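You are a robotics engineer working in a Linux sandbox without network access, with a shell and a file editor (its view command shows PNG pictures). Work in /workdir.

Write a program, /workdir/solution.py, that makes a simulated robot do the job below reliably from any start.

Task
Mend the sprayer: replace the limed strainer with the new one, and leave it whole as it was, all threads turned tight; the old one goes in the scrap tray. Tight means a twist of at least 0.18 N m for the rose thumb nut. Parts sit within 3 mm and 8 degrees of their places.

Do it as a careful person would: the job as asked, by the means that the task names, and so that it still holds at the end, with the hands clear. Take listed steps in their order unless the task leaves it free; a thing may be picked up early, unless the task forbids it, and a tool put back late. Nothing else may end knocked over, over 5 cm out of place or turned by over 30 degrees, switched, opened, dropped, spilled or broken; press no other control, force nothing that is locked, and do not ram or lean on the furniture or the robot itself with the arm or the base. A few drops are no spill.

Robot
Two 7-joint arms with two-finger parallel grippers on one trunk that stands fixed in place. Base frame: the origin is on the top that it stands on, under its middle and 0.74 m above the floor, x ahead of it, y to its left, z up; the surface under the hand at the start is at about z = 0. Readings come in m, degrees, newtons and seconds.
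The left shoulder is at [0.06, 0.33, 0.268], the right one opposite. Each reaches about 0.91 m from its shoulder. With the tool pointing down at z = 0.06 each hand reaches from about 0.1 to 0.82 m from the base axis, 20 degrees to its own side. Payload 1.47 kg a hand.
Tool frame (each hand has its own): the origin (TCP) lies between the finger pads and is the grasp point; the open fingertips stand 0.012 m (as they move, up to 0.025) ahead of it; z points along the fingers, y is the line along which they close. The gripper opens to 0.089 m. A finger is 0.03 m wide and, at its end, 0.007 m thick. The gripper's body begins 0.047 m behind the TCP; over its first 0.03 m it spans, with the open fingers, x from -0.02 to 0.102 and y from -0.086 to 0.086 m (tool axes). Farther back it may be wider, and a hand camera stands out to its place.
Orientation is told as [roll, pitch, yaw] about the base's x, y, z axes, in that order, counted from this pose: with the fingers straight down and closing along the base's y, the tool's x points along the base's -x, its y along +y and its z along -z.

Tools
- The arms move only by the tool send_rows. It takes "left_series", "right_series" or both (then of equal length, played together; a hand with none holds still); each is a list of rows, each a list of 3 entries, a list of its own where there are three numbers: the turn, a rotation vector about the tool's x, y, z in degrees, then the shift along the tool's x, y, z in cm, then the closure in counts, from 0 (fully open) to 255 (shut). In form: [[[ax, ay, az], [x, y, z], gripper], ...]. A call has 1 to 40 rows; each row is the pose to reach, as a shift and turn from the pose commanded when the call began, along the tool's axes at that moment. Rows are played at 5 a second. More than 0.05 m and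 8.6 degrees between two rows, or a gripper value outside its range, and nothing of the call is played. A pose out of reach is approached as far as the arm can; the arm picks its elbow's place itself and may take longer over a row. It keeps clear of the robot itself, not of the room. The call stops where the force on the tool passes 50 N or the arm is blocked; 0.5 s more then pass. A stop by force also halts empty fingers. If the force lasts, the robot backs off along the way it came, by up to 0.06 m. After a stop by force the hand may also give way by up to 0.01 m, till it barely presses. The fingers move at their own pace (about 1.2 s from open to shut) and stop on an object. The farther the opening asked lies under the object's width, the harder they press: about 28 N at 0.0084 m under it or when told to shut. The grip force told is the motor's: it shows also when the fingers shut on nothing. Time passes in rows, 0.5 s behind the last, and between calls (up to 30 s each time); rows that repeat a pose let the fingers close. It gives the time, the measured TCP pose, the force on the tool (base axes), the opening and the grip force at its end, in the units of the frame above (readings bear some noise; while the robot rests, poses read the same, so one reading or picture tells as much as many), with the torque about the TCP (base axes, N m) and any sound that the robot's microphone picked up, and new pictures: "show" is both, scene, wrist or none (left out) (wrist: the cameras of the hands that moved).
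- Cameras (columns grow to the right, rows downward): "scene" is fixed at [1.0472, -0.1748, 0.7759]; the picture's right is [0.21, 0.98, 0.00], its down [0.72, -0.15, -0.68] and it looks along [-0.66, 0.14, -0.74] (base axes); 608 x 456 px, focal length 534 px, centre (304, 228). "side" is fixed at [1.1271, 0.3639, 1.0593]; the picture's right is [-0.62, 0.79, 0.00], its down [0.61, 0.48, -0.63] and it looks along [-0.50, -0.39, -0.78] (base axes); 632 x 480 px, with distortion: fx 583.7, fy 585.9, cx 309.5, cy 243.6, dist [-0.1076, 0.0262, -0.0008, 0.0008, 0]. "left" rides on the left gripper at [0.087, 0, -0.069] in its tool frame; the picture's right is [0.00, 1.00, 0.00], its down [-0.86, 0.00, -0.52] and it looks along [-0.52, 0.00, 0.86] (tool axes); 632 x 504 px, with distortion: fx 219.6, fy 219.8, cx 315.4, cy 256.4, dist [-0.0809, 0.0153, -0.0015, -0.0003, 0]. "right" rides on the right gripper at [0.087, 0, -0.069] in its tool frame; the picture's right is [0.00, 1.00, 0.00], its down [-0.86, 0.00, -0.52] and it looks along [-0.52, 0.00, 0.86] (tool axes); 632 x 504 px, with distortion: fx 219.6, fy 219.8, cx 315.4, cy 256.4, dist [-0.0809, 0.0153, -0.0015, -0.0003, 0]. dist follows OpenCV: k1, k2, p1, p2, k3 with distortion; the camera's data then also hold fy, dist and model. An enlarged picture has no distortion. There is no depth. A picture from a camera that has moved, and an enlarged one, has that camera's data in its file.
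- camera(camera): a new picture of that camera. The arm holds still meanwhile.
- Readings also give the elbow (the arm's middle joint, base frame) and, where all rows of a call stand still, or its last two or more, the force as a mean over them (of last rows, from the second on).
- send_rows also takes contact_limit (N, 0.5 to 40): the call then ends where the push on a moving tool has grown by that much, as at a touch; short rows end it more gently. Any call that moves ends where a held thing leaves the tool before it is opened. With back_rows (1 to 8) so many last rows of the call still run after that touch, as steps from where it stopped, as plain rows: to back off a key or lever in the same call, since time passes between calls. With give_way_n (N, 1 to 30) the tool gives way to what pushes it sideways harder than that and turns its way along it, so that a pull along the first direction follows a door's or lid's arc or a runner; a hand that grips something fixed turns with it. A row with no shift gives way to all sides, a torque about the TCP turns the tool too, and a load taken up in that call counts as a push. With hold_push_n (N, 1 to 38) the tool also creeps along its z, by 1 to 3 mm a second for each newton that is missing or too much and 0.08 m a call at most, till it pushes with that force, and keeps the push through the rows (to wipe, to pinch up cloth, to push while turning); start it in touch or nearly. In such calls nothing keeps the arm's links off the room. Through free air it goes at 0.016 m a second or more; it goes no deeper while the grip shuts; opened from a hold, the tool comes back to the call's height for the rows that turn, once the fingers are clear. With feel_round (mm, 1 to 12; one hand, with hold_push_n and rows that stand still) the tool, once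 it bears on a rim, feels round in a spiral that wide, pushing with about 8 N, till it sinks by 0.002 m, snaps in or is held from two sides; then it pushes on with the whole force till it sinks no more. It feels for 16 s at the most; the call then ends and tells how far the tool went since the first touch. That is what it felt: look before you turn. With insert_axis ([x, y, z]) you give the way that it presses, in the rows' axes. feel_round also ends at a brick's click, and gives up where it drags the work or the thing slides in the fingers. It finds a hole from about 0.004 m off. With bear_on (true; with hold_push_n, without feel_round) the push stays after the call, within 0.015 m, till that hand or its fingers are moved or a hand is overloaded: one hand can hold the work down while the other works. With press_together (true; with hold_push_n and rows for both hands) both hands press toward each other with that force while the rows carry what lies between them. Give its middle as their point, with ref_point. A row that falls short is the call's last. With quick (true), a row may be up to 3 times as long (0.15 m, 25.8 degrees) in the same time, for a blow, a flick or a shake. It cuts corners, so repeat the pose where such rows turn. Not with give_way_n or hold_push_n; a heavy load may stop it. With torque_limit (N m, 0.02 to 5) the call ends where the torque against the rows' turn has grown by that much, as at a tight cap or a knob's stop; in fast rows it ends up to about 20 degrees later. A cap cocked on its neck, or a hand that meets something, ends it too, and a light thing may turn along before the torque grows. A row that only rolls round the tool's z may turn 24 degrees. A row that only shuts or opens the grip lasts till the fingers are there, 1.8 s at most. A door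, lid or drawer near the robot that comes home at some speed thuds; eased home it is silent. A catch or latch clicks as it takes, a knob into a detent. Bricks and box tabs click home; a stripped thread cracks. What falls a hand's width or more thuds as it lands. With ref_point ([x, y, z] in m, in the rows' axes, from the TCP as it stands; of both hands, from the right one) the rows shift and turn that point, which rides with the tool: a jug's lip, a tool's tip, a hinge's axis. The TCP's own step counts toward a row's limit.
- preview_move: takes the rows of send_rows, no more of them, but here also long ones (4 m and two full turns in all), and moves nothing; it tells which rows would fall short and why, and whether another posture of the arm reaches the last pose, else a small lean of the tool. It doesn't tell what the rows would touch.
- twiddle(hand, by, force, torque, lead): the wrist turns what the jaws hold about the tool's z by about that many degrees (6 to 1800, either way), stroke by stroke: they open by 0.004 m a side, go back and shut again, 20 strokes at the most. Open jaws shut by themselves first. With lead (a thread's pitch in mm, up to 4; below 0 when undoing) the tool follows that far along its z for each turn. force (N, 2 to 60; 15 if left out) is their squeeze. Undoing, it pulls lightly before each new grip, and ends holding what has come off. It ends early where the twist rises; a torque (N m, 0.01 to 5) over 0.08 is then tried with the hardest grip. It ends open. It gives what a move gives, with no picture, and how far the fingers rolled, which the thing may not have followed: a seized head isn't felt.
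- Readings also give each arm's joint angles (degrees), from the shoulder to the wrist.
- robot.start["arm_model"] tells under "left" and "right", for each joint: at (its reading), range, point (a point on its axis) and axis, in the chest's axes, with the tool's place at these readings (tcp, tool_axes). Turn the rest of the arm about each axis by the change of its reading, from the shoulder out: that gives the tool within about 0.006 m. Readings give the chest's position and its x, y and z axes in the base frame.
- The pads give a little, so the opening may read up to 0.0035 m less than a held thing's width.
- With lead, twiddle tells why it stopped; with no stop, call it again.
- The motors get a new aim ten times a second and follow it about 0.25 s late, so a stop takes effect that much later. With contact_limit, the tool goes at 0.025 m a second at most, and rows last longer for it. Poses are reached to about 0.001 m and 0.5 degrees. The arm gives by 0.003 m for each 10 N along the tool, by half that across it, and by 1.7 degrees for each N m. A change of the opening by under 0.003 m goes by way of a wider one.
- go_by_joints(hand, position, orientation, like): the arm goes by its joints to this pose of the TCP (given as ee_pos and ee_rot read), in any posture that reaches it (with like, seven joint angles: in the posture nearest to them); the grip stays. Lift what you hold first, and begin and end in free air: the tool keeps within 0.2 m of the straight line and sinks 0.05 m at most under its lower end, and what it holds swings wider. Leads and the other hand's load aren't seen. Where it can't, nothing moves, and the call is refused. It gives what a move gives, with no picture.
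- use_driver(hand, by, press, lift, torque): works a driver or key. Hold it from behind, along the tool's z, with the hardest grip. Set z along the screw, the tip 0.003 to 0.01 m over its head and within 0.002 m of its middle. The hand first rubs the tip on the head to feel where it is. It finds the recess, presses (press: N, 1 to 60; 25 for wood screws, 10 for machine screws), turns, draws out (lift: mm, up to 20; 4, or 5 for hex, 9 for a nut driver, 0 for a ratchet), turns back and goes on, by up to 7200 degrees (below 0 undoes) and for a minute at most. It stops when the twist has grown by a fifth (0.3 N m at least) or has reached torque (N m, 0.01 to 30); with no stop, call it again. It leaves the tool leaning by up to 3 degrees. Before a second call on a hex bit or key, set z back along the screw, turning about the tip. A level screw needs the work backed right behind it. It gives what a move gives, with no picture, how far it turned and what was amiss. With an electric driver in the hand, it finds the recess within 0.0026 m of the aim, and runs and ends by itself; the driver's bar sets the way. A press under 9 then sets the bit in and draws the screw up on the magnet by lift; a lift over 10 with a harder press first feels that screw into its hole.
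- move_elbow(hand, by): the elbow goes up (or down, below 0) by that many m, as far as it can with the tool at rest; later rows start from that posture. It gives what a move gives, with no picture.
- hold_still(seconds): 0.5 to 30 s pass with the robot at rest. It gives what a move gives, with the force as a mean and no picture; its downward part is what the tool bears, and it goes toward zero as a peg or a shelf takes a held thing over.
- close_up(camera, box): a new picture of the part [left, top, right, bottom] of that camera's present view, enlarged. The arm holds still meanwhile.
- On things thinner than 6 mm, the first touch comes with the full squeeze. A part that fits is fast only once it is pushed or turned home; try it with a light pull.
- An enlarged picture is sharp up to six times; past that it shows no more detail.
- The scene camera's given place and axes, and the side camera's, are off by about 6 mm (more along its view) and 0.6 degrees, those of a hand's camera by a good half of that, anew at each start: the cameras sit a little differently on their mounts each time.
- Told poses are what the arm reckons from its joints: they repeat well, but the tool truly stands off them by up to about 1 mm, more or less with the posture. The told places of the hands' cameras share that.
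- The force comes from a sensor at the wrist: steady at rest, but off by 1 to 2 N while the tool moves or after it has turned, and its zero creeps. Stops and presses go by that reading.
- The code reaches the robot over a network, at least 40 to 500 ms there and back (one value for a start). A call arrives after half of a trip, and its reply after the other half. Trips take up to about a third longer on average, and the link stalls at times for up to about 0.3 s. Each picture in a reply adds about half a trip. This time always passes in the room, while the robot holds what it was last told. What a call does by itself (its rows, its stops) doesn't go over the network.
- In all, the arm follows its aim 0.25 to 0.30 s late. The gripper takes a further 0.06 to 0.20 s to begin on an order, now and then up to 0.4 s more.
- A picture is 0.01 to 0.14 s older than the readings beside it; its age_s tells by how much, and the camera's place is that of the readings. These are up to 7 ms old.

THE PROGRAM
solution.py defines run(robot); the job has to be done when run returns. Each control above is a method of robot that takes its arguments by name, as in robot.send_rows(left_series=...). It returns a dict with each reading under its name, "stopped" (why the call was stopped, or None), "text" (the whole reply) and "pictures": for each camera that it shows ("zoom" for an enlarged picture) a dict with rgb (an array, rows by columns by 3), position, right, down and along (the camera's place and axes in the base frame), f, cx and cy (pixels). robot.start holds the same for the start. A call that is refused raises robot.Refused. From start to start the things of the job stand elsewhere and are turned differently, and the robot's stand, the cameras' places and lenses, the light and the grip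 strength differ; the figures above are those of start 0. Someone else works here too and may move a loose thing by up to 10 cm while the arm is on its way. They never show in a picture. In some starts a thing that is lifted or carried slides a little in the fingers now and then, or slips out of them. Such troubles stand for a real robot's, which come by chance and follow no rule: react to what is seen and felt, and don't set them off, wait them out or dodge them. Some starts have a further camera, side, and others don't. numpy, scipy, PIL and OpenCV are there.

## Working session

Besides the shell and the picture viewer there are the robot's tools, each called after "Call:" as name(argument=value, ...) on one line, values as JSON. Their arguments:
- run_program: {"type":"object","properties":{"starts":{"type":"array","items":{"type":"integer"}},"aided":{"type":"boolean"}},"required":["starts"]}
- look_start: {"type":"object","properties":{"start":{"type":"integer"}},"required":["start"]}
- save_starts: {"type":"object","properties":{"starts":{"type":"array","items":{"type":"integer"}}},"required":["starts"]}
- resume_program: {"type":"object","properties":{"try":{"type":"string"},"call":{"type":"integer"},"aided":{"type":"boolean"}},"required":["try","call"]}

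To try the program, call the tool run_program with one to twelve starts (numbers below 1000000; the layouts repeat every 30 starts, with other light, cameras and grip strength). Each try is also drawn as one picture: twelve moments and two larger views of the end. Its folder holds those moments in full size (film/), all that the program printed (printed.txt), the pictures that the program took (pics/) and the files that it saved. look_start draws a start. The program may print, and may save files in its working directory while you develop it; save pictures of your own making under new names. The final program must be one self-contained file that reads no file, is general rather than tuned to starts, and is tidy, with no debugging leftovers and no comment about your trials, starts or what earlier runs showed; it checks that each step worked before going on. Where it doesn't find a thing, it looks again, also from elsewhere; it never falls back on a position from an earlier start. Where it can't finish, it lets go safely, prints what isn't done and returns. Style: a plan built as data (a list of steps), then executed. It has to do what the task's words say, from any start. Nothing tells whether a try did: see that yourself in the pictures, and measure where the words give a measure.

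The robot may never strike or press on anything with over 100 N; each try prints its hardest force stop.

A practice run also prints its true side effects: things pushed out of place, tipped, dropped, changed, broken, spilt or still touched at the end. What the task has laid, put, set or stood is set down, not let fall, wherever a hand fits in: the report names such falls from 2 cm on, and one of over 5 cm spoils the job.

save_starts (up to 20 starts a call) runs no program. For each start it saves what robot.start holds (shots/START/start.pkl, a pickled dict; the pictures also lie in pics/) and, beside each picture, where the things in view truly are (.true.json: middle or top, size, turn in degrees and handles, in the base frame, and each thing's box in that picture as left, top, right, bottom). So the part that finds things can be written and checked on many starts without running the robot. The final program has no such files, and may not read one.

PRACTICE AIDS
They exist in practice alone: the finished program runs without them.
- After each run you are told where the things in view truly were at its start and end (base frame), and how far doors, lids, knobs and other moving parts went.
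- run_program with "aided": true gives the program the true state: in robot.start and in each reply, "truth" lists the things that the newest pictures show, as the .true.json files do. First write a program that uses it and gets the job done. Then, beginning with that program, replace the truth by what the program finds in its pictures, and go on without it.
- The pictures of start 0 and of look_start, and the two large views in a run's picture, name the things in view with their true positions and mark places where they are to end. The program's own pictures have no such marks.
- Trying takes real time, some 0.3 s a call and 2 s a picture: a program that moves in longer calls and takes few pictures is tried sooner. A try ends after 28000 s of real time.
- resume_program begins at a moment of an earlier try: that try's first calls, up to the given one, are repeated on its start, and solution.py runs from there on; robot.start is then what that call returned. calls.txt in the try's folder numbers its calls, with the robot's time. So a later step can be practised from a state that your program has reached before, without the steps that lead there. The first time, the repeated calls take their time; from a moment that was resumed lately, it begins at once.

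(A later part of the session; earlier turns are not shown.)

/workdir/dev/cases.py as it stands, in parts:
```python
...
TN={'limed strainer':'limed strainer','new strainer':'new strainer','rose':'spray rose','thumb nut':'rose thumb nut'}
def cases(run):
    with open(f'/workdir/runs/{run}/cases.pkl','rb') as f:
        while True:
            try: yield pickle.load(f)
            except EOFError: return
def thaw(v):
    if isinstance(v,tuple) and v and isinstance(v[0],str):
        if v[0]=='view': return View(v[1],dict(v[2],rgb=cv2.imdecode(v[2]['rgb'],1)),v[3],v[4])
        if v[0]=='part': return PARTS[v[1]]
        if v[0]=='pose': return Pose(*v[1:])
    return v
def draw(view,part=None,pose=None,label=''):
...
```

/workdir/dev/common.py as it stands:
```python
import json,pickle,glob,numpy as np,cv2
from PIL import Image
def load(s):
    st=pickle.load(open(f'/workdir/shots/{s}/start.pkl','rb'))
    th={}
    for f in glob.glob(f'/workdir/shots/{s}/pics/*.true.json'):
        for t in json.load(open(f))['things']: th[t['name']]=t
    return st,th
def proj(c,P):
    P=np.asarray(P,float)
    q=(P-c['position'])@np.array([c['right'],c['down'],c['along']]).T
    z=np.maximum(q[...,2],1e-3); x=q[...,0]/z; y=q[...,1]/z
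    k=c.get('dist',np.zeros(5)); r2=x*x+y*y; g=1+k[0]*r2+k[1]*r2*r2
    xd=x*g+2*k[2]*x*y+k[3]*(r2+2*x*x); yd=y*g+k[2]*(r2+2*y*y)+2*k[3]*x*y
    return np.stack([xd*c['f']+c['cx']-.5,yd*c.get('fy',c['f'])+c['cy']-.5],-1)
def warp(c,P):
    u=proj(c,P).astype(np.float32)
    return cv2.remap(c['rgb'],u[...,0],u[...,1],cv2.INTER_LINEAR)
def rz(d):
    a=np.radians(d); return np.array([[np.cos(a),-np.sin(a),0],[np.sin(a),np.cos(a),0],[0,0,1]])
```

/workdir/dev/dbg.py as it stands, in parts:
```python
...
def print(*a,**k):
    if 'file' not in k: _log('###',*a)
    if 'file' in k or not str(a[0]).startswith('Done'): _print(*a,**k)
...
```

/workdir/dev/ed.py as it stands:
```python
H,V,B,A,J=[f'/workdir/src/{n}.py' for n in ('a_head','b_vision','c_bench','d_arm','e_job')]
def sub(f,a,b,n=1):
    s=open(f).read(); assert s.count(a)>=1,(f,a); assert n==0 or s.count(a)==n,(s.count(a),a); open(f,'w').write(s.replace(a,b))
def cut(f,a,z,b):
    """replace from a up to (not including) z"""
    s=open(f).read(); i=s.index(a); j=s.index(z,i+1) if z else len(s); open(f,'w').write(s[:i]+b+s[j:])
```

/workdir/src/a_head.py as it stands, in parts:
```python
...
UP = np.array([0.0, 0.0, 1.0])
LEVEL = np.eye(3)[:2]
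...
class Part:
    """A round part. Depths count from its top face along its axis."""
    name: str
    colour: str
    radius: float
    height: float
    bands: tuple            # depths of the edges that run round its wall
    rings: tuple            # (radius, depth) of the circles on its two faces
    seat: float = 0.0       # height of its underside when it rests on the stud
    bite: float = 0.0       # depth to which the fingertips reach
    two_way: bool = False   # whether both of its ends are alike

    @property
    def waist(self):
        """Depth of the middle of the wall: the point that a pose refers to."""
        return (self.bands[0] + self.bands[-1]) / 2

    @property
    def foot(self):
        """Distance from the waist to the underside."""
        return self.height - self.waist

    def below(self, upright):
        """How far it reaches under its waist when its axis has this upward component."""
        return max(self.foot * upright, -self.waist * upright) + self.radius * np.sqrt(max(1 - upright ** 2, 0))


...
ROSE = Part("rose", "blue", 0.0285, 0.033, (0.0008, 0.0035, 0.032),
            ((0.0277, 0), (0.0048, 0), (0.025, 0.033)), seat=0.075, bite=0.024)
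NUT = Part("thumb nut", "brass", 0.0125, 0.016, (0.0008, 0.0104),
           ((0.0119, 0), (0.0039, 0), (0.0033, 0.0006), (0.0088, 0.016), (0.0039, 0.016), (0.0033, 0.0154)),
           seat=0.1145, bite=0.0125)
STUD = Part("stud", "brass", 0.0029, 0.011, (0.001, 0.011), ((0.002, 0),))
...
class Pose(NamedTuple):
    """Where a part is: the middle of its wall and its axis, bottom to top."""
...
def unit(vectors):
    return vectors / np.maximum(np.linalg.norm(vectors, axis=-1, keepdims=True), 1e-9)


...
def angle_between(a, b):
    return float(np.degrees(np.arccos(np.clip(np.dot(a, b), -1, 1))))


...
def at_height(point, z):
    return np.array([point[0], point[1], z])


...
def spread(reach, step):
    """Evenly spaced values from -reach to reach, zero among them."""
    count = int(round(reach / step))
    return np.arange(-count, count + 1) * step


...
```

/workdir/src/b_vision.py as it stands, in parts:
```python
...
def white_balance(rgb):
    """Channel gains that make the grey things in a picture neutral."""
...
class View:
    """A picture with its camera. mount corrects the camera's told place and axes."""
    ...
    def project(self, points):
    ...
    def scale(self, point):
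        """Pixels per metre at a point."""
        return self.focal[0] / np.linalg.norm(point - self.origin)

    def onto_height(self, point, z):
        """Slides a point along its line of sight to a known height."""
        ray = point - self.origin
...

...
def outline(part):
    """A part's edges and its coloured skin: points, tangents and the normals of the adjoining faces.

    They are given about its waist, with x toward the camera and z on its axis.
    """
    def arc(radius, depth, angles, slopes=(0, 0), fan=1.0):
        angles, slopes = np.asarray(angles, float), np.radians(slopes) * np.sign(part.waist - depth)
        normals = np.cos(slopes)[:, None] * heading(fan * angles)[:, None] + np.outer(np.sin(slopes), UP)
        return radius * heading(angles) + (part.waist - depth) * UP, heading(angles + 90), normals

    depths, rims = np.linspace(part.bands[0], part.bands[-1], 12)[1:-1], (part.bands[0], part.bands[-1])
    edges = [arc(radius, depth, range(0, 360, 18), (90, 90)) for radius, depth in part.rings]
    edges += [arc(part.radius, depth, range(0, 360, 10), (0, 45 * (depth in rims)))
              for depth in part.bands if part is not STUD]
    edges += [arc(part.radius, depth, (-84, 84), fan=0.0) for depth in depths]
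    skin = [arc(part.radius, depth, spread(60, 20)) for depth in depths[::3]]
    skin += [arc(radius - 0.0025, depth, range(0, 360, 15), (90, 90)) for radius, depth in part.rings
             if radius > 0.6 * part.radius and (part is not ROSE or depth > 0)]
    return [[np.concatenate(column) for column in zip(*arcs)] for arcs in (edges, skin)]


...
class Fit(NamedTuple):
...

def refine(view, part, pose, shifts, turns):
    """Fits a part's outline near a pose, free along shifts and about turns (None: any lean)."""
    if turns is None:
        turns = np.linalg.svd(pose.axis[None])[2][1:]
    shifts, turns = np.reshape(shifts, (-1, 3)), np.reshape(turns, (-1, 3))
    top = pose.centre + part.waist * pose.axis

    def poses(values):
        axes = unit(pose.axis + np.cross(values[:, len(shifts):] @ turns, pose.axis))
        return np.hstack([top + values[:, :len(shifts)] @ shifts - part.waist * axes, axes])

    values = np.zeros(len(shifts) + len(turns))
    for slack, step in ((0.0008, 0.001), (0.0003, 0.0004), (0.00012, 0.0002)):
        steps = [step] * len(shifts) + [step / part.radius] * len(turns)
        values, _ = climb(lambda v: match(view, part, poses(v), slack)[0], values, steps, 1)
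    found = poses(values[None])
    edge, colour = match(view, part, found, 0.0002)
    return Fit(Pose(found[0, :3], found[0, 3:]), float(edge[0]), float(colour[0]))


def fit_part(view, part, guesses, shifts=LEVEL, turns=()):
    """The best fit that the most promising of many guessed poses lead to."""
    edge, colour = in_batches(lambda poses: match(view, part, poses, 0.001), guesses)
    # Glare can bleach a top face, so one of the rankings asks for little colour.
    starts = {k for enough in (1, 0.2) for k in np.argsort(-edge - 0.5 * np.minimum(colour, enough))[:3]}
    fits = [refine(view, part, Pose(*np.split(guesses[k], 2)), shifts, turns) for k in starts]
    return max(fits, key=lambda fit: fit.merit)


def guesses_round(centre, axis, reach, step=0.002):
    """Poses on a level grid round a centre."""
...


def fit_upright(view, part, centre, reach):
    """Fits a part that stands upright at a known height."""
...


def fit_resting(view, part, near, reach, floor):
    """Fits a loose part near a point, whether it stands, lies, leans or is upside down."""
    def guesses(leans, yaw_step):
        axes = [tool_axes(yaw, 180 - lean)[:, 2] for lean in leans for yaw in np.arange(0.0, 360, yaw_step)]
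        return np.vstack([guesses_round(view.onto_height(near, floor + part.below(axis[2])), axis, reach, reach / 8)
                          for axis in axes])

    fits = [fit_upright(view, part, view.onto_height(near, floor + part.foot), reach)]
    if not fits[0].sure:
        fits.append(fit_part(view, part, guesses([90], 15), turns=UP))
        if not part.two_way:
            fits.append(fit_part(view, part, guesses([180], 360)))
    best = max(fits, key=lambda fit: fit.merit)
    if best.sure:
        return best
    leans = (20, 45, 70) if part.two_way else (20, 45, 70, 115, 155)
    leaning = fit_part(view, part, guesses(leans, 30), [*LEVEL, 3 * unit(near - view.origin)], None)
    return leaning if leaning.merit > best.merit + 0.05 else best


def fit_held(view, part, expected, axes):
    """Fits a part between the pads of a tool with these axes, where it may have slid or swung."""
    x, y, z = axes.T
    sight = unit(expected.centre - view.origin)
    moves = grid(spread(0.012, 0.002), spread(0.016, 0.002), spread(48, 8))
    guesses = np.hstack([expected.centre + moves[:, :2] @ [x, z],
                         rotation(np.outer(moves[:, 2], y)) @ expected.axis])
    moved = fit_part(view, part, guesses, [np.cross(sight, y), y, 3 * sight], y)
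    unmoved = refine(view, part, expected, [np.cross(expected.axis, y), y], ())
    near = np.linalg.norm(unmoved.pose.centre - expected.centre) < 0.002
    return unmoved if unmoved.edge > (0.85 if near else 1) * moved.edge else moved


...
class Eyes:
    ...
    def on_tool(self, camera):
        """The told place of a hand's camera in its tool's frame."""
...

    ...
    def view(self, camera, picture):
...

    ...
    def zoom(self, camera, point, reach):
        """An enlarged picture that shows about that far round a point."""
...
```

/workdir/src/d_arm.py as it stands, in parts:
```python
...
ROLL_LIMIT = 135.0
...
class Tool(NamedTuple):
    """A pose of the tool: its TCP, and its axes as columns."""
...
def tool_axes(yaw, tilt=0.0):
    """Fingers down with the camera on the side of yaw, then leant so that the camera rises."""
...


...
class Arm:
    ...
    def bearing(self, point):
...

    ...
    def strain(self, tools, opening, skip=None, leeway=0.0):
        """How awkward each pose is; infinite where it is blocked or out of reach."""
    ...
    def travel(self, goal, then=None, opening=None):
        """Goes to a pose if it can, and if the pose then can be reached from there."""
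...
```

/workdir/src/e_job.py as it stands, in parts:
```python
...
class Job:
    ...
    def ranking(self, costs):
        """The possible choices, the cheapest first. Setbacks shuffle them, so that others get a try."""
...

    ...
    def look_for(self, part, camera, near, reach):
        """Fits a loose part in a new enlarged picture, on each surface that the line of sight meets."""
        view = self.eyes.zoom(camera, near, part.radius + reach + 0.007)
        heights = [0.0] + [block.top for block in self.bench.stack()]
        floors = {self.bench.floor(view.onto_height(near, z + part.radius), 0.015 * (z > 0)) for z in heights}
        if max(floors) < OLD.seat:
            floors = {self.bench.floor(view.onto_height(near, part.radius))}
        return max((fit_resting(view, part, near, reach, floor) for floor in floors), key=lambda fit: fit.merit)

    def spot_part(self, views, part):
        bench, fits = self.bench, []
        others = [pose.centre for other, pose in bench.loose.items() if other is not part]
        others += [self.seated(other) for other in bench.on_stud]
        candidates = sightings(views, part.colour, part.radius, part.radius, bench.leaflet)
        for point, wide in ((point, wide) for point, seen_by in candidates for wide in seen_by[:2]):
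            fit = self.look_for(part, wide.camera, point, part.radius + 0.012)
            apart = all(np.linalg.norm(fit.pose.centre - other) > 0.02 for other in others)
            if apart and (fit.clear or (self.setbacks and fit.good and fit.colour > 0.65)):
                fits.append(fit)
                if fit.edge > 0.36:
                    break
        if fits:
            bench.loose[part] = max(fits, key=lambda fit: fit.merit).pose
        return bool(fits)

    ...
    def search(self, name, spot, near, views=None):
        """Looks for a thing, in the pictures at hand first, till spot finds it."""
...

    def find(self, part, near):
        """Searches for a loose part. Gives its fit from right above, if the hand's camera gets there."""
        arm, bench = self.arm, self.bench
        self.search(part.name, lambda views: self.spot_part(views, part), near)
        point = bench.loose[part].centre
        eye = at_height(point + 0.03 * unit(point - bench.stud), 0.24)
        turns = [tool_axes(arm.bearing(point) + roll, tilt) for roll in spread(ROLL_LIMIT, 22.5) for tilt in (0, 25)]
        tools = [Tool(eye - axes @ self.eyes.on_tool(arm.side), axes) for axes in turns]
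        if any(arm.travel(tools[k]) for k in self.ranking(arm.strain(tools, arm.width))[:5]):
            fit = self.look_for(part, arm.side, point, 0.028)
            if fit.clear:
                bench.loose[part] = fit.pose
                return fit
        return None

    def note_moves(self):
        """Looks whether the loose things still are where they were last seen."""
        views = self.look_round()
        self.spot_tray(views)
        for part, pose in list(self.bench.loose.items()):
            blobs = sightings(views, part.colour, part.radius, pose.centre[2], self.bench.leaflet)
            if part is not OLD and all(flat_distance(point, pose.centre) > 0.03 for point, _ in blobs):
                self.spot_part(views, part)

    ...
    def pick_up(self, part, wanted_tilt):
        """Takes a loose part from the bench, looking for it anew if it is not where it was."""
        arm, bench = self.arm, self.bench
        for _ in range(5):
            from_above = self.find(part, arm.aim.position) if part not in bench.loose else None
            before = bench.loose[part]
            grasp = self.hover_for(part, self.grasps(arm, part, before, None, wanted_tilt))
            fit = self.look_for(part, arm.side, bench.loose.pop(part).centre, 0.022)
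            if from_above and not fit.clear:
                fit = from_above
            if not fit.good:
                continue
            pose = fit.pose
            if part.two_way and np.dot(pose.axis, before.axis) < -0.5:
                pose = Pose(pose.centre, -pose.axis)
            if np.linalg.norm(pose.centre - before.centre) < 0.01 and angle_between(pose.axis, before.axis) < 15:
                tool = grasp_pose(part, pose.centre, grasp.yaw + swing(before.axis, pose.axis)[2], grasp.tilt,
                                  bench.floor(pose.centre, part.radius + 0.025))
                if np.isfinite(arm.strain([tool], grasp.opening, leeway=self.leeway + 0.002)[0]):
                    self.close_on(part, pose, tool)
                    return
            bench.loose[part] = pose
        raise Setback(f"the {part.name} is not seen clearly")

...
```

```bash
cd /workdir && cat > dev/mk_lying.py <<'E'
import sys,json; sys.argv=['x']; __name__='m'; sys.path.insert(0,'dev')
exec(open('dev/cases.py').read())
from common import load
import os
rng=np.random.default_rng(0); L=[]; U=[]; N=[]
for f in sorted(glob.glob('runs/*/cases.pkl')):
    run=f.split('/')[1]
    if int(run[:3])<13: continue
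    for c in cases(run):
        if c['f'] not in('fit_resting','fit_held'): continue
        name=c['args'][1][1]; tr=c['truth'].get(TN[name])
        if tr is None or run=='024_start124': continue
        c=dict(c,run=run,tr=tr)
        if c['f']=='fit_resting':
            if len(c['args'])!=5: continue
            o=np.array(c['args'][0][2]['position']); ray=unit(c['args'][2]-o); d=np.linalg.norm(np.cross(ray,tr[0]-o))
            if d>0.08:
                N.append(c); continue
            if d>0.02: continue
        (L if tr[1]>20 else U if rng.random()<0.12 else []).append(c)
st,th=load(53); g=white_balance(st['pictures']['right']['rgb'])
for f in sorted(glob.glob('runs/026_start53/pics/*zoom.png'))[-22:]:
    p=json.load(open(f[:-3]+'json')); p['position']=np.array(p['position']); rgb=cv2.imread(f)[...,::-1]
    cam='side' if p['position'][2]>.5 else 'right'; g=white_balance(st['pictures'][cam]['rgb'])
    v=View(cam,dict(p,rgb=rgb),g,np.zeros(6)); ray=v.axes@[*((v.size/2-v.middle)/v.focal),1]; near=v.onto_height(v.origin+ray,.0125)
    L.append(dict(run='026_start53',n=int(f[-12:-9]),f='fit_resting',tr=([.181,-.099,.013],90,134),args=[('view',cam,dict(p,rgb=cv2.imencode('.png',rgb)[1]),g,np.zeros(6)),('part','thumb nut'),near,.024,0.0]))
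pickle.dump((L,U,N),open('/tmp/lying.pkl','wb')); print(len(L),len(U),len(N))
E
python3 dev/mk_lying.py
cat > dev/t_lying.py <<'E'
import sys,time; tag=sys.argv[1]; which=sys.argv[2]; sys.argv=['x']; __name__='m'
exec(open('dev/cases.py').read())
S=dict(zip('LUN',pickle.load(open('/tmp/lying.pkl','rb'))))
for w in which:
    out=[]
    for c in S[w]:
        a=[thaw(v) for v in c['args']]; part=a[1]; fit=globals()[c['f']](*a); tr=c['tr']
        mid=fit.pose.centre-(part.height/2-part.waist)*fit.pose.axis
        t=angle_between(fit.pose.axis,UP); terr=min(abs(t-tr[1]),abs(180-t-tr[1]) if part.two_way else 999)
        out.append(dict(run=c['run'],n=c['n'],f=c['f'][4:],cam=a[0].camera,part=part.name,e=fit.edge,c=fit.colour,err=np.linalg.norm(mid-tr[0])*1000,terr=terr,axis=fit.pose.axis,tilt=tr[1],side=abs(unit(a[0].origin-fit.pose.centre)@fit.pose.axis)))
    pickle.dump(out,open(f'/tmp/res_{tag}_{w}.pkl','wb'))
E
(OMP_NUM_THREADS=1 python3 dev/t_lying.py old L & OMP_NUM_THREADS=1 python3 dev/t_lying.py old UN; wait); python3 - <<'E'
import pickle,numpy as np,collections
R=pickle.load(open('/tmp/res_old_L.pkl','rb'))
print(collections.Counter((r['f'],r['part'],r['cam'] in('left','right')) for r in R))
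for r in R:
    if r['cam'] in('left','right') and (r['e']<.33 or r['err']>4 or r['terr']>10) or r['run'][:3]=='026': print(r['run'],r['n'],r['f'],r['cam'],r['part'],'e%.2f c%.2f err%.0f t%.0f/%d side%.2f'%(r['e'],r['c'],r['err'],r['terr'],r['tilt'],r['side']),r['axis'].round(1))
E
```

```text
166 196 592
Still running in the background as job /tmp/bash_jobs.1000/e5829848af53 (pid 9229).
```

```bash
cd /workdir && ls -la /tmp/res_*; sleep 420; cat /tmp/bash_jobs.1000/e5829848af53/stdout | cut -c1-130
```

```text
-rw-r--r-- 1 agent agent 29630 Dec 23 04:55 /tmp/res_old_L.pkl
-rw-r--r-- 1 agent agent 34853 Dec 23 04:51 /tmp/res_old_U.pkl
166 196 592
Counter({('resting', 'new strainer', False): 69, ('resting', 'thumb nut', True): 45, ('held', 'thumb nut', True): 25, ('resting', 
015_start33 16 held left thumb nut e0.26 c0.63 err15 t40/90 side0.65 [ 0.4  0.7 -0.6]
015_start33 19 held left thumb nut e0.28 c0.63 err15 t40/90 side0.65 [ 0.4  0.7 -0.6]
015_start33 26 held left thumb nut e0.28 c0.67 err16 t6/90 side0.66 [-0.4  0.9 -0.1]
015_start33 30 held left thumb nut e0.25 c0.66 err16 t6/90 side0.66 [-0.4  0.9 -0.1]
017_start33 25 held left thumb nut e0.14 c0.65 err17 t31/90 side0.48 [ 0.6  0.6 -0.5]
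017_start33 33 held left thumb nut e0.23 c0.68 err24 t40/90 side0.66 [ 0.7  0.2 -0.6]
017_start33 37 held left thumb nut e0.22 c0.44 err2 t42/90 side0.70 [ 0.7  0.2 -0.7]
018_start33 643 resting left new strainer e0.25 c0.74 err1 t0/90 side0.13 [ 0.  1. -0.]
018_start33 659 resting left new strainer e0.27 c0.84 err25 t18/90 side0.23 [-1.  -0.   0.3]
018_start33 668 resting left new strainer e0.19 c0.66 err3 t0/90 side0.30 [-1.  -0.1 -0. ]
018_start33 732 resting left new strainer e0.20 c0.50 err6 t0/90 side0.58 [-1.  0. -0.]
020_start44 243 resting right thumb nut e0.44 c0.91 err3 t167/167 side0.99 [0. 0. 1.]
020_start44 267 resting right thumb nut e0.43 c0.93 err2 t180/180 side0.99 [0. 0. 1.]
022_start73 145 held left limed strainer e0.33 c0.09 err1 t0/45 side0.89 [0.6 0.4 0.7]
023_start77 207 resting left thumb nut e0.33 c0.74 err2 t0/180 side0.84 [ 0.  0. -1.]
023_start77 213 resting left thumb nut e0.43 c0.96 err1 t180/180 side0.99 [0. 0. 1.]
023_start94 253 resting left thumb nut e0.43 c0.96 err0 t180/180 side0.99 [0. 0. 1.]
026_start53 316 resting side thumb nut e0.41 c0.97 err7 t0/90 side0.65 [-0.7 -0.7 -0. ]
026_start53 321 resting right thumb nut e0.28 c0.83 err2 t0/90 side0.08 [-0.7 -0.7 -0. ]
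026_start53 326 resting right thumb nut e0.29 c0.49 err23 t46/90 side0.25 [ 0.5 -0.5  0.7]
026_start53 332 resting right thumb nut e0.27 c0.70 err42 t64/90 side0.98 [-0.4  0.1 -0.9]
026_start53 337 resting right thumb nut e0.27 c0.40 err8 t38/90 side0.08 [-0.5  0.6 -0.6]
026_start53 341 resting right thumb nut e0.45 c0.98 err2 t0/90 side0.53 [-0.7 -0.7 -0. ]
026_start53 347 resting right thumb nut e0.30 c0.73 err55 t69/90 side0.98 [-0.4  0.1 -0.9]
026_start53 351 resting side thumb nut e0.41 c0.97 err7 t0/90 side0.65 [-0.7 -0.7 -0. ]
026_start53 356 resting right thumb nut e0.29 c0.24 err10 t0/90 side0.07 [-0.7  0.7 -0. ]
026_start53 361 resting right thumb nut e0.32 c0.69 err66 t41/90 side0.16 [ 0.5 -0.6  0.7]
026_start53 370 resting side thumb nut e0.41 c0.97 err7 t0/90 side0.65 [-0.7 -0.7 -0. ]
026_start53 375 resting right thumb nut e0.23 c0.83 err3 t0/90 side0.07 [-0.7 -0.7 -0. ]
026_start53 379 resting right thumb nut e0.32 c0.90 err55 t22/90 side0.21 [ 0.6 -0.7  0.4]
026_start53 388 resting side thumb nut e0.40 c0.97 err7 t0/90 side0.65 [-0.7 -0.7 -0. ]
026_start53 392 resting right thumb nut e0.26 c0.27 err11 t0/90 side0.09 [ 0.7 -0.7 -0. ]
026_start53 397 resting right thumb nut e0.28 c0.57 err27 t42/90 side0.19 [ 0.5 -0.5  0.7]
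026_start53 406 resting side thumb nut e0.40 c0.98 err7 t0/90 side0.65 [-0.7 -0.7 -0. ]
026_start53 410 resting right thumb nut e0.27 c0.27 err10 t0/90 side0.10 [ 0.7 -0.7 -0. ]
026_start53 414 resting right thumb nut e0.26 c0.50 err17 t44/90 side0.02 [ 0.7 -0.3  0.7]
026_start53 423 resting side thumb nut e0.40 c0.97 err7 t0/90 side0.65 [-0.7 -0.7 -0. ]
026_start53 427 resting right thumb nut e0.28 c0.26 err8 t0/90 side0.08 [-0.7  0.7 -0. ]
026_start53 432 resting right thumb nut e0.21 c0.87 err6 t0/90 side0.07 [ 0.8  0.6 -0. ]
```

```bash
cd /workdir && cat > dev/t_prof.py <<'E'
import sys; sys.argv=['x']; __name__='m'
exec(open('dev/cases.py').read())
L,_,_=pickle.load(open('/tmp/lying.pkl','rb'))
pickle.dump(L,open('/tmp/lyingL.pkl','wb'))
ims=[]
for c in L:
    if c['run'][:3]=='026' and c['n'] in(326,332,341,321) or (c['run'][:3],c['n']) in(('018',643),('018',659),('023',207),('023',213)):
        a=[thaw(v) for v in c['args']]; v,part=a[:2]
        if c['run'][:3]=='026': fit=fit_part(v,part,guesses_round(np.array([.18,-.101,.0125]),unit(np.array([-.72,-.7,0])),.006,.001),turns=UP)
        else: fit=fit_resting(*a)
        im=draw(v,part,fit.pose); p=v.project(fit.pose.centre); s=v.scale(fit.pose.centre)*0.02
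        ims.append(cv2.warpAffine(im,np.array([[190/s,0,190-p[0]*190/s],[0,190/s,190-p[1]*190/s]]),(380,380))); print(c['n'],fit)
cv2.imwrite('/tmp/prof.png',np.vstack([np.hstack(ims[:4]),np.hstack(ims[4:8])])[...,::-1])
E
python3 dev/t_prof.py
```

```text
643 Fit(pose=Pose(centre=array([0.6149, 0.0046, 0.0179]), axis=array([ 0.0169,  0.9999, -0.    ])), edge=0.2461042433359028, colour=0.737248436161185)
659 Fit(pose=Pose(centre=array([ 0.6129,  0.007 , -0.0076]), axis=array([-0.9532, -0.0084,  0.3021])), edge=0.26829329465650453, colour=0.8368321251538064)
207 Fit(pose=Pose(centre=array([0.4603, 0.2596, 0.0056]), axis=array([ 0.,  0., -1.])), edge=0.32674061787767805, colour=0.7415611015425788)
213 Fit(pose=Pose(centre=array([0.4617, 0.2617, 0.0104]), axis=array([0., 0., 1.])), edge=0.43247195486025897, colour=0.9588961991185575)
321 Fit(pose=Pose(centre=array([ 0.1814, -0.0997,  0.0125]), axis=array([-0.717 , -0.6971,  0.    ])), edge=0.2749170757373459, colour=0.8333333333333334)
326 Fit(pose=Pose(centre=array([ 0.1816, -0.1018,  0.0125]), axis=array([-0.6591, -0.752 ,  0.    ])), edge=0.16237670690014488, colour=0.9651461581389109)
332 Fit(pose=Pose(centre=array([ 0.1786, -0.1003,  0.0125]), axis=array([-0.7652, -0.6438,  0.    ])), edge=0.2360136702741332, colour=0.8323634167512258)
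341 Fit(pose=Pose(centre=array([ 0.179 , -0.1026,  0.0125]), axis=array([-0.717 , -0.6971,  0.    ])), edge=0.45359671415704883, colour=0.9802696782129782)
```

View /tmp/prof.png

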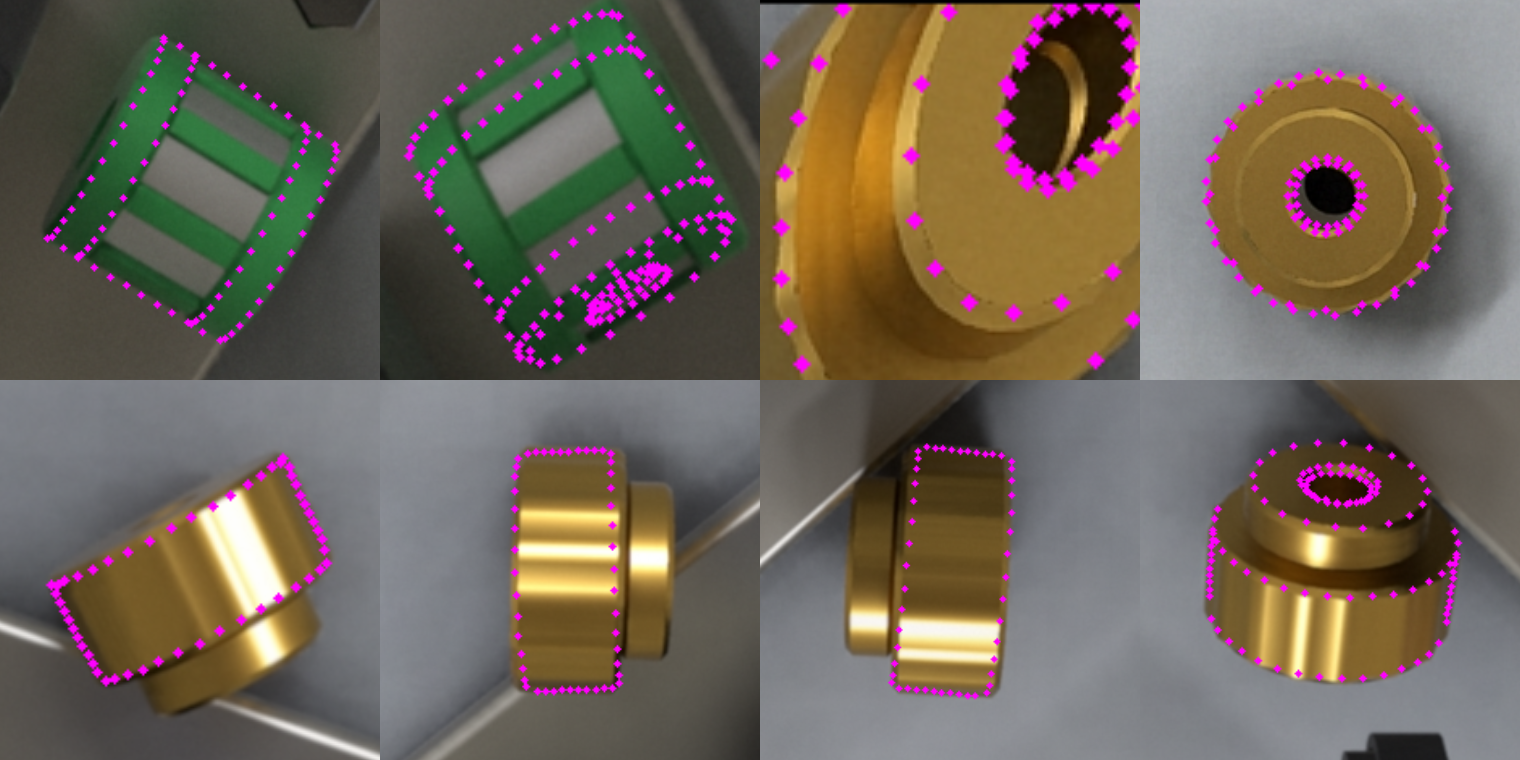

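```bash
cd /workdir && python3 - <<'E'
exec(open('dev/ed.py').read())
sub(H,'''    two_way: bool = False   # whether both of its ends are alike
''','''    two_way: bool = False   # whether both of its ends are alike
    boss: float = 0.0       # radius of the narrower piece under its wall, if it has one
''')
sub(H,'''           ((0.0119, 0), (0.0039, 0), (0.0033, 0.0006), (0.0088, 0.016), (0.0039, 0.016), (0.0033, 0.0154)),
           seat=0.1145, bite=0.0125)''','''           ((0.0119, 0), (0.0039, 0), (0.0033, 0.0006), (0.0119, 0.011),
            (0.0088, 0.016), (0.0039, 0.016), (0.0033, 0.0154)), seat=0.1145, bite=0.0125, boss=0.0093)''')
sub(V,'''    edges = [arc(radius, depth, range(0, 360, 18), (90, 90)) for radius, depth in part.rings]
''','''    outer = [(radius, depth) for radius, depth in part.rings if radius > 0.6 * part.radius]
    edges = [arc(radius, depth, range(0, 360, 18), (90, 90)) for radius, depth in part.rings]
    edges += [arc(radius, depth, spread(70, 10), (62, -62)) for radius, depth in outer]
''')
E
grep -n "visible_mean" -A5 src/b_vision.py | head -8; python3 - <<'E'
exec(open('/workdir/dev/ed.py').read())
sub(V,'''    edges = [arc(radius, depth, range(0, 360, 18), (90, 90)) for radius, depth in part.rings]
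    edges += [arc(radius, depth, spread(70, 10), (62, -62)) for radius, depth in outer]
''','''    edges = [arc(*ring, range(0, 360, 18), (60 if ring in outer else 90, 90)) for ring in part.rings]
''')
sub(V,'''    skin = [arc(part.radius, depth, spread(60, 20))''','''    edges += [arc(part.boss, depth, (-84, 84), (60, 60), fan=0.0)
              for depth in np.linspace(rims[1], part.height, 9)[2:-1] if part.boss]
    skin = [arc(part.radius, depth, spread(60, 20))''')
sub(V,'''(90, 90)) for radius, depth in part.rings
             if radius > 0.6 * part.radius and (part is not ROSE or depth > 0)]''','''(90, 90)) for radius, depth in outer
             if part is not ROSE or depth > 0]''')
sub(V,'''    leans = (20, 45, 70) if part.two_way else (20, 45, 70, 115, 155)
''','''    leans = (20, 45, 70, 90) if part.two_way else (20, 45, 70, 90, 115, 155)
''')
sub(V,'''    return leaning if leaning.merit > best.merit + 0.05 else best
''','''    sunk = floor + part.below(leaning.pose.axis[2]) - leaning.pose.centre[2]
    return leaning if leaning.merit > best.merit + 0.05 and sunk < 0.06 * view.origin[2] else best
''')
E
sed -i "s|^S=dict.*|S=dict(zip('LUN',pickle.load(open('/tmp/lying.pkl','rb')))); S['H']=[c for c in S['L'] if c['args'][0][1] in('left','right') and c['f']=='fit_resting']; S['N']=S['N'][::4]|" dev/t_lying.py
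cat > dev/cmp.py <<'E'
import pickle,sys,numpy as np
tag,w=sys.argv[1:3]
O={(r['run'],r['n']):r for r in pickle.load(open(f"/tmp/res_old_{w.replace('H','L')}.pkl",'rb'))}
R=pickle.load(open(f'/tmp/res_{tag}_{w}.pkl','rb'))
F=lambda r:'e%.2f c%.2f err%.0f t%.0f'%(r['e'],r['c'],r['err'],r['terr'])
ok=lambda r:r['e']>.3 and r['err']<(4.5 if r['cam'] in('left','right') else 25) and r['terr']<15
if w=='N':
    for n,X in(('old',[O[r['run'],r['n']] for r in R]),('new',R)): print(n,len(X),'clear',sum(r['e']>.3 and r['c']>.15 for r in X),'weak',sum(r['e']>.25 and r['c']>.65 for r in X))
    sys.exit()
print(len(R),'ok old',sum(ok(O[r['run'],r['n']]) for r in R),'new',sum(map(ok,R)))
for r in R:
    o=O[r['run'],r['n']]
    if (not ok(r) or not ok(o)) if w=='H' else ok(r)!=ok(o): print(r['run'][:3],r['n'],r['f'][0],r['cam'][:2],r['part'][:5],r['tilt'],F(o),'->',F(r),r['axis'].round(1))
E
time python3 dev/t_lying.py new H; python3 dev/cmp.py new H
```

```text
146:    def visible_mean(values, points, normals, if_hidden):
147-        facing = np.max([eye @ face.T - np.sum(points * face, 1) for face in normals.swapaxes(0, 1)], 0)
148-        weights = ramp(facing / np.linalg.norm(eye, axis=1, keepdims=True), 0.12, 0.12)
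149-        return ((weights * values).sum(1) + 2 * if_hidden) / (weights.sum(1) + 2)
150-
151-    (points, tangents, normals), (skin, _, skin_normals) = outline(part)
--
156:    return (visible_mean(along, points, normals, 0.0),
59 ok old 36 new 44
018 643 r le new s 90 e0.25 c0.74 err1 t0 -> e0.29 c0.74 err1 t0 [-0. -1. -0.]
018 659 r le new s 90 e0.27 c0.84 err25 t18 -> e0.23 c0.50 err6 t0 [ 0. -1. -0.]
018 668 r le new s 90 e0.19 c0.66 err3 t0 -> e0.19 c0.66 err3 t0 [-1.  -0.1 -0. ]
018 732 r le new s 90 e0.20 c0.50 err6 t0 -> e0.21 c0.66 err7 t0 [-0.1 -1.  -0. ]
020 243 r ri thumb 167 e0.44 c0.91 err3 t167 -> e0.44 c0.91 err3 t167 [0. 0. 1.]
020 267 r ri thumb 180 e0.43 c0.93 err2 t180 -> e0.43 c0.93 err2 t180 [0. 0. 1.]
023 213 r le thumb 180 e0.43 c0.96 err1 t180 -> e0.43 c0.96 err1 t180 [0. 0. 1.]
023 253 r le thumb 180 e0.43 c0.96 err0 t180 -> e0.43 c0.96 err0 t180 [0. 0. 1.]
026 321 r ri thumb 90 e0.28 c0.83 err2 t0 -> e0.36 c0.83 err2 t0 [-0.7 -0.7 -0. ]
026 326 r ri thumb 90 e0.29 c0.49 err23 t46 -> e0.23 c0.95 err2 t0 [-0.8 -0.6 -0. ]
026 332 r ri thumb 90 e0.27 c0.70 err42 t64 -> e0.17 c0.80 err6 t0 [ 0.7  0.7 -0. ]
026 337 r ri thumb 90 e0.27 c0.40 err8 t38 -> e0.25 c0.35 err26 t55 [-0.5  0.3 -0.8]
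026 347 r ri thumb 90 e0.30 c0.73 err55 t69 -> e0.27 c0.84 err2 t0 [-0.7 -0.7 -0. ]
026 356 r ri thumb 90 e0.29 c0.24 err10 t0 -> e0.33 c0.83 err2 t0 [-0.7 -0.7 -0. ]
026 361 r ri thumb 90 e0.32 c0.69 err66 t41 -> e0.35 c0.96 err2 t4 [-0.8 -0.7  0.1]
026 375 r ri thumb 90 e0.23 c0.83 err3 t0 -> e0.34 c0.83 err3 t0 [-0.7 -0.7 -0. ]
026 379 r ri thumb 90 e0.32 c0.90 err55 t22 -> e0.35 c0.96 err2 t4 [-0.8 -0.7  0.1]
026 392 r ri thumb 90 e0.26 c0.27 err11 t0 -> e0.29 c0.83 err2 t0 [-0.7 -0.7 -0. ]
026 397 r ri thumb 90 e0.28 c0.57 err27 t42 -> e0.35 c0.96 err2 t4 [-0.8 -0.7  0.1]
026 410 r ri thumb 90 e0.27 c0.27 err10 t0 -> e0.31 c0.83 err3 t0 [-0.7 -0.7 -0. ]
026 414 r ri thumb 90 e0.26 c0.50 err17 t44 -> e0.28 c0.96 err3 t0 [-0.8 -0.6 -0. ]
026 427 r ri thumb 90 e0.28 c0.26 err8 t0 -> e0.30 c0.83 err2 t0 [-0.7 -0.7 -0. ]
026 432 r ri thumb 90 e0.21 c0.87 err6 t0 -> e0.28 c0.95 err3 t0 [-0.8 -0.6 -0. ]
real	1m19.974s
user	1m53.085s
sys	0m3.217s
```

```bash
cd /workdir && cat > dev/t_prof.py <<'E'
import sys; sys.argv=['x']; __name__='m'
exec(open('dev/cases.py').read())
L=pickle.load(open('/tmp/lyingL.pkl','rb'))
ims=[]
for c in L:
    if c['run'][:3]=='026' and c['n'] in(326,332,347,392) or (c['run'][:3],c['n']) in(('018',643),('018',659),('018',668),('018',732)):
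        a=[thaw(v) for v in c['args']]; v,part=a[:2]
        ax=unit(np.array([-.72,-.7,0])) if c['run'][:3]=='026' else np.array([0,1.,0])
        t=np.array(c['tr'][0]); f0=fit_part(v,part,guesses_round(t,ax,.006,.001),turns=UP)
        fit=refine(v,part,f0.pose,[*LEVEL,3*unit(t-v.origin)],None)
        im=draw(v,part,fit.pose); p=v.project(fit.pose.centre); s=np.linalg.norm(v.project(fit.pose.centre+0.02*v.axes[:,1])-p)
        ims.append(cv2.warpAffine(im,np.array([[160/s,0,160-p[0]*160/s],[0,160/s,160-p[1]*160/s]]),(320,320))); print(c['n'],t,'floor',a[4],'e %.2f -> %.2f'%(f0.edge,fit.edge),*fit.pose,a[2],a[3])
cv2.imwrite('/tmp/prof2.png',np.vstack([np.hstack(ims[:4]),np.hstack(ims[4:8])])[...,::-1])
E
python3 dev/t_prof.py
```

```text
643 [0.614 0.005 0.017] floor 0.006 e 0.30 -> 0.32 [0.614  0.0044 0.0153] [0.0169 0.9995 0.0253] [0.61   0.     0.0118] 0.02385
659 [0.614 0.005 0.017] floor 0.006 e 0.21 -> 0.29 [0.6144 0.004  0.015 ] [ 0.      0.9983 -0.059 ] [0.61   0.     0.0118] 0.02385
668 [0.614 0.005 0.017] floor 0.006 e 0.19 -> 0.23 [0.6084 0.0026 0.0197] [ 0.0251  0.9928 -0.1173] [0.61   0.     0.0118] 0.02385
732 [0.614 0.005 0.017] floor 0.006 e 0.23 -> 0.24 [0.6116 0.0042 0.0167] [-0.0084  0.9996  0.0253] [0.61   0.     0.0118] 0.02385
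326 [ 0.181 -0.099  0.013] floor 0.0 e 0.23 -> 0.35 [ 0.18   -0.1012  0.0146] [-0.7528 -0.6543  0.0718] [ 0.1799 -0.0946  0.0125] 0.024
332 [ 0.181 -0.099  0.013] floor 0.0 e 0.22 -> 0.29 [ 0.1831 -0.1066  0.0185] [-0.7137 -0.6939  0.0955] [ 0.1853 -0.1082  0.0125] 0.024
347 [ 0.181 -0.099  0.013] floor 0.0 e 0.27 -> 0.36 [ 0.1788 -0.1016  0.0148] [-0.6978 -0.7118  0.0797] [ 0.1779 -0.1008  0.0125] 0.024
392 [ 0.181 -0.099  0.013] floor 0.0 e 0.29 -> 0.38 [ 0.1775 -0.1024  0.0154] [-0.7162 -0.6963  0.0479] [ 0.1858 -0.0939  0.0125] 0.024
```

View /tmp/prof2.png

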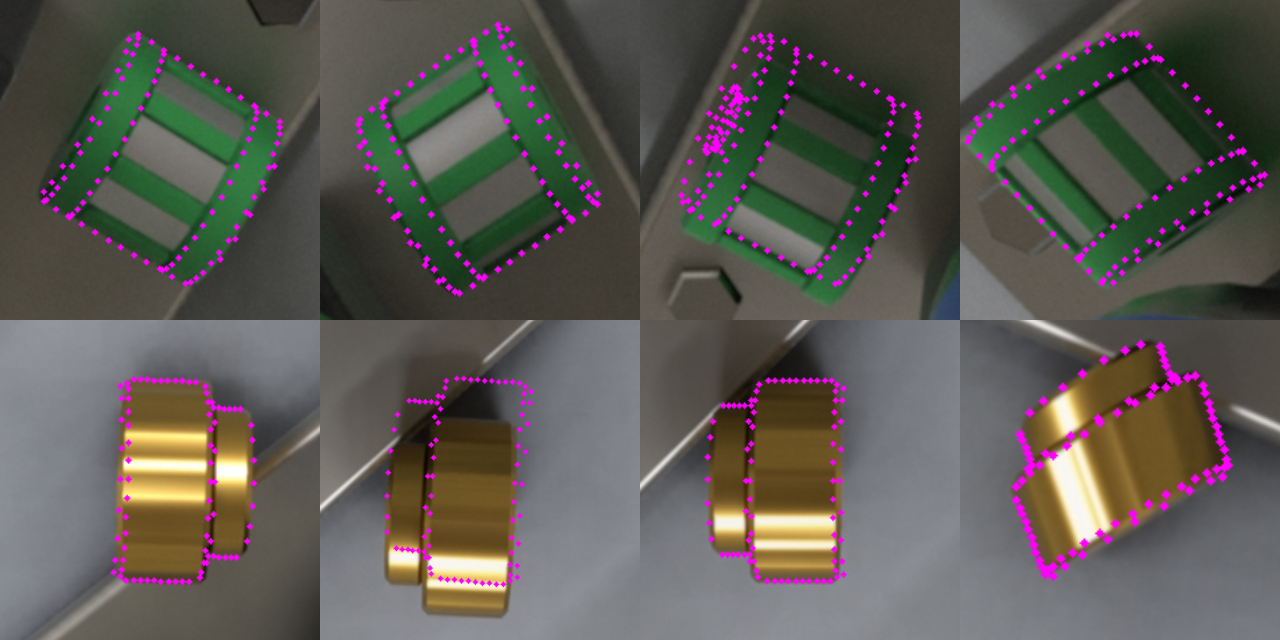

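```bash
cd /workdir && python3 - <<'E'
exec(open('dev/ed.py').read())
cut(V,'''    fits = [fit_upright(view, part, view.onto_height(near, floor + part.foot), reach)]''','''

def fit_held(''','''    def is_sunk(pose):
        return floor + part.below(pose.axis[2]) - pose.centre[2] > 0.06 * view.origin[2]

    fits = [fit_upright(view, part, view.onto_height(near, floor + part.foot), reach)]
    if not part.two_way:
        fits.append(fit_part(view, part, guesses([180], 360)))
    if not best_fit(fits).sure:
        fits.append(fit_part(view, part, guesses([90], 10), turns=UP))
    best = best_fit(fits)
    if best.sure:
        return best
    leans, shifts = (20, 45, 70) if part.two_way else (20, 45, 70, 115, 155), [*LEVEL, 3 * unit(near - view.origin)]
    leaning = [refine(view, part, fits[-1].pose, shifts, None), fit_part(view, part, guesses(leans, 30), shifts, None)]
    return best_fit([best] + [fit for fit in leaning if fit.merit > best.merit + 0.05 and not is_sunk(fit.pose)])
''')
sub(V,'''def refine(view''','''def best_fit(fits):
    return max(fits, key=lambda fit: fit.merit, default=None)


def refine(view''')
sub(V,'''    fits = [refine(view, part, Pose(*np.split(guesses[k], 2)), shifts, turns) for k in starts]
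    return max(fits, key=lambda fit: fit.merit)''','''    return best_fit(refine(view, part, Pose(*np.split(guesses[k], 2)), shifts, turns) for k in starts)''')
sub(J,'''max((fit_resting(view, part, near, reach, floor) for floor in floors), key=lambda fit: fit.merit)''','''best_fit(fit_resting(view, part, near, reach, floor) for floor in floors)''')
sub(J,'''max(fits, key=lambda fit: fit.merit).pose''','best_fit(fits).pose')
cut(J,'''    def find(self, part, near):''','''    def note_moves(''','''    def aim_camera(self, eye, point):
        """Brings the hand's camera to a place from which it sees a point, if it can."""
        arm = self.arm
        turns = [tool_axes(arm.bearing(point) + roll, tilt) for roll in spread(ROLL_LIMIT, 22.5) for tilt in (0, 25)]
        tools = [Tool(eye - axes @ self.eyes.on_tool(arm.side), axes) for axes in turns]
        hidden = np.array([not -0.55 < unit(point - eye) @ axes[:, 0] < 0.1 for axes in turns])
        return any(arm.travel(tools[k]) for k in self.ranking(arm.strain(tools, arm.width) + 10 * hidden)[:5])

    def find(self, part, near):
        """Searches for a loose part and looks at it from above, or else toward its ends. Gives the best clear fit."""
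        bench, fits = self.bench, []
        self.search(part.name, lambda views: self.spot_part(views, part), near)
        for aside in (0, 0.13, -0.13):
            point, axis = bench.loose[part]
            if self.aim_camera(at_height(point + 0.03 * unit(point - bench.stud) + aside * axis, 0.24), point):
                fit = self.look_for(part, self.arm.side, point, 0.028)
                if fit.clear:
                    fits.append(fit)
                    bench.loose[part] = best_fit(fits).pose
                if fit.sure:
                    break
        return best_fit(fits)

''')
sub(J,'''        arm, bench = self.arm, self.bench
        for _ in range(5):
            from_above = self.find(part, arm.aim.position) if part not in bench.loose else None
''','''        arm, bench, from_above = self.arm, self.bench, None
        for _ in range(5):
            if part not in bench.loose:
                from_above = self.find(part, arm.aim.position)
''')
sub(J,'''            if from_above and not fit.clear:
                fit = from_above
''','''            if from_above and not fit.sure:
                fit = best_fit([fit, from_above])
''')
E
awk 'length>120' src/*.py; (OMP_NUM_THREADS=1 python3 dev/t_lying.py new H & OMP_NUM_THREADS=1 python3 dev/t_lying.py new U; wait); python3 dev/cmp.py new H;  python3 dev/cmp.py new U
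```

```text
59 ok old 36 new 51
018 643 r le new s 90 e0.25 c0.74 err1 t0 -> e0.29 c0.74 err1 t0 [-0. -1. -0.]
018 659 r le new s 90 e0.27 c0.84 err25 t18 -> e0.23 c0.50 err6 t0 [ 0. -1. -0.]
018 668 r le new s 90 e0.19 c0.66 err3 t0 -> e0.19 c0.66 err3 t0 [ 1.  0. -0.]
018 732 r le new s 90 e0.20 c0.50 err6 t0 -> e0.21 c0.66 err7 t0 [-0.1 -1.  -0. ]
020 243 r ri thumb 167 e0.44 c0.91 err3 t167 -> e0.44 c0.91 err3 t167 [0. 0. 1.]
020 267 r ri thumb 180 e0.43 c0.93 err2 t180 -> e0.43 c0.93 err2 t180 [0. 0. 1.]
023 213 r le thumb 180 e0.43 c0.96 err1 t180 -> e0.45 c0.98 err1 t0 [ 0.  0. -1.]
023 253 r le thumb 180 e0.43 c0.96 err0 t180 -> e0.45 c0.98 err0 t0 [ 0.  0. -1.]
026 321 r ri thumb 90 e0.28 c0.83 err2 t0 -> e0.36 c0.83 err2 t0 [-0.7 -0.7 -0. ]
026 326 r ri thumb 90 e0.29 c0.49 err23 t46 -> e0.35 c0.96 err2 t4 [-0.8 -0.7  0.1]
026 332 r ri thumb 90 e0.27 c0.70 err42 t64 -> e0.27 c0.56 err11 t6 [-0.7 -0.7  0.1]
026 337 r ri thumb 90 e0.27 c0.40 err8 t38 -> e0.25 c0.35 err26 t55 [-0.5  0.3 -0.8]
026 347 r ri thumb 90 e0.30 c0.73 err55 t69 -> e0.36 c0.74 err2 t4 [-0.7 -0.7  0.1]
026 356 r ri thumb 90 e0.29 c0.24 err10 t0 -> e0.32 c0.83 err1 t0 [-0.7 -0.7 -0. ]
026 361 r ri thumb 90 e0.32 c0.69 err66 t41 -> e0.35 c0.96 err2 t4 [-0.8 -0.7  0.1]
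026 375 r ri thumb 90 e0.23 c0.83 err3 t0 -> e0.34 c0.83 err3 t0 [-0.7 -0.7 -0. ]
026 379 r ri thumb 90 e0.32 c0.90 err55 t22 -> e0.35 c0.96 err2 t4 [-0.8 -0.6  0.1]
026 392 r ri thumb 90 e0.26 c0.27 err11 t0 -> e0.38 c0.78 err3 t3 [-0.7 -0.7  0. ]
026 397 r ri thumb 90 e0.28 c0.57 err27 t42 -> e0.35 c0.96 err2 t4 [-0.8 -0.7  0.1]
026 410 r ri thumb 90 e0.27 c0.27 err10 t0 -> e0.37 c0.80 err3 t2 [-0.7 -0.7  0. ]
026 414 r ri thumb 90 e0.26 c0.50 err17 t44 -> e0.37 c0.96 err2 t3 [-0.8 -0.6  0. ]
026 427 r ri thumb 90 e0.28 c0.26 err8 t0 -> e0.38 c0.76 err3 t3 [-0.7 -0.7  0. ]
026 432 r ri thumb 90 e0.21 c0.87 err6 t0 -> e0.37 c0.96 err2 t3 [-0.8 -0.6  0. ]
196 ok old 190 new 188
020 2 r si new s 0 e0.50 c0.86 err15 t0 -> e0.18 c0.65 err107 t90 [-0.4 -0.9 -0. ]
020 155 r sc new s 0 e0.41 c0.77 err9 t0 -> e0.26 c0.30 err147 t90 [ 0.9  0.4 -0. ]
```

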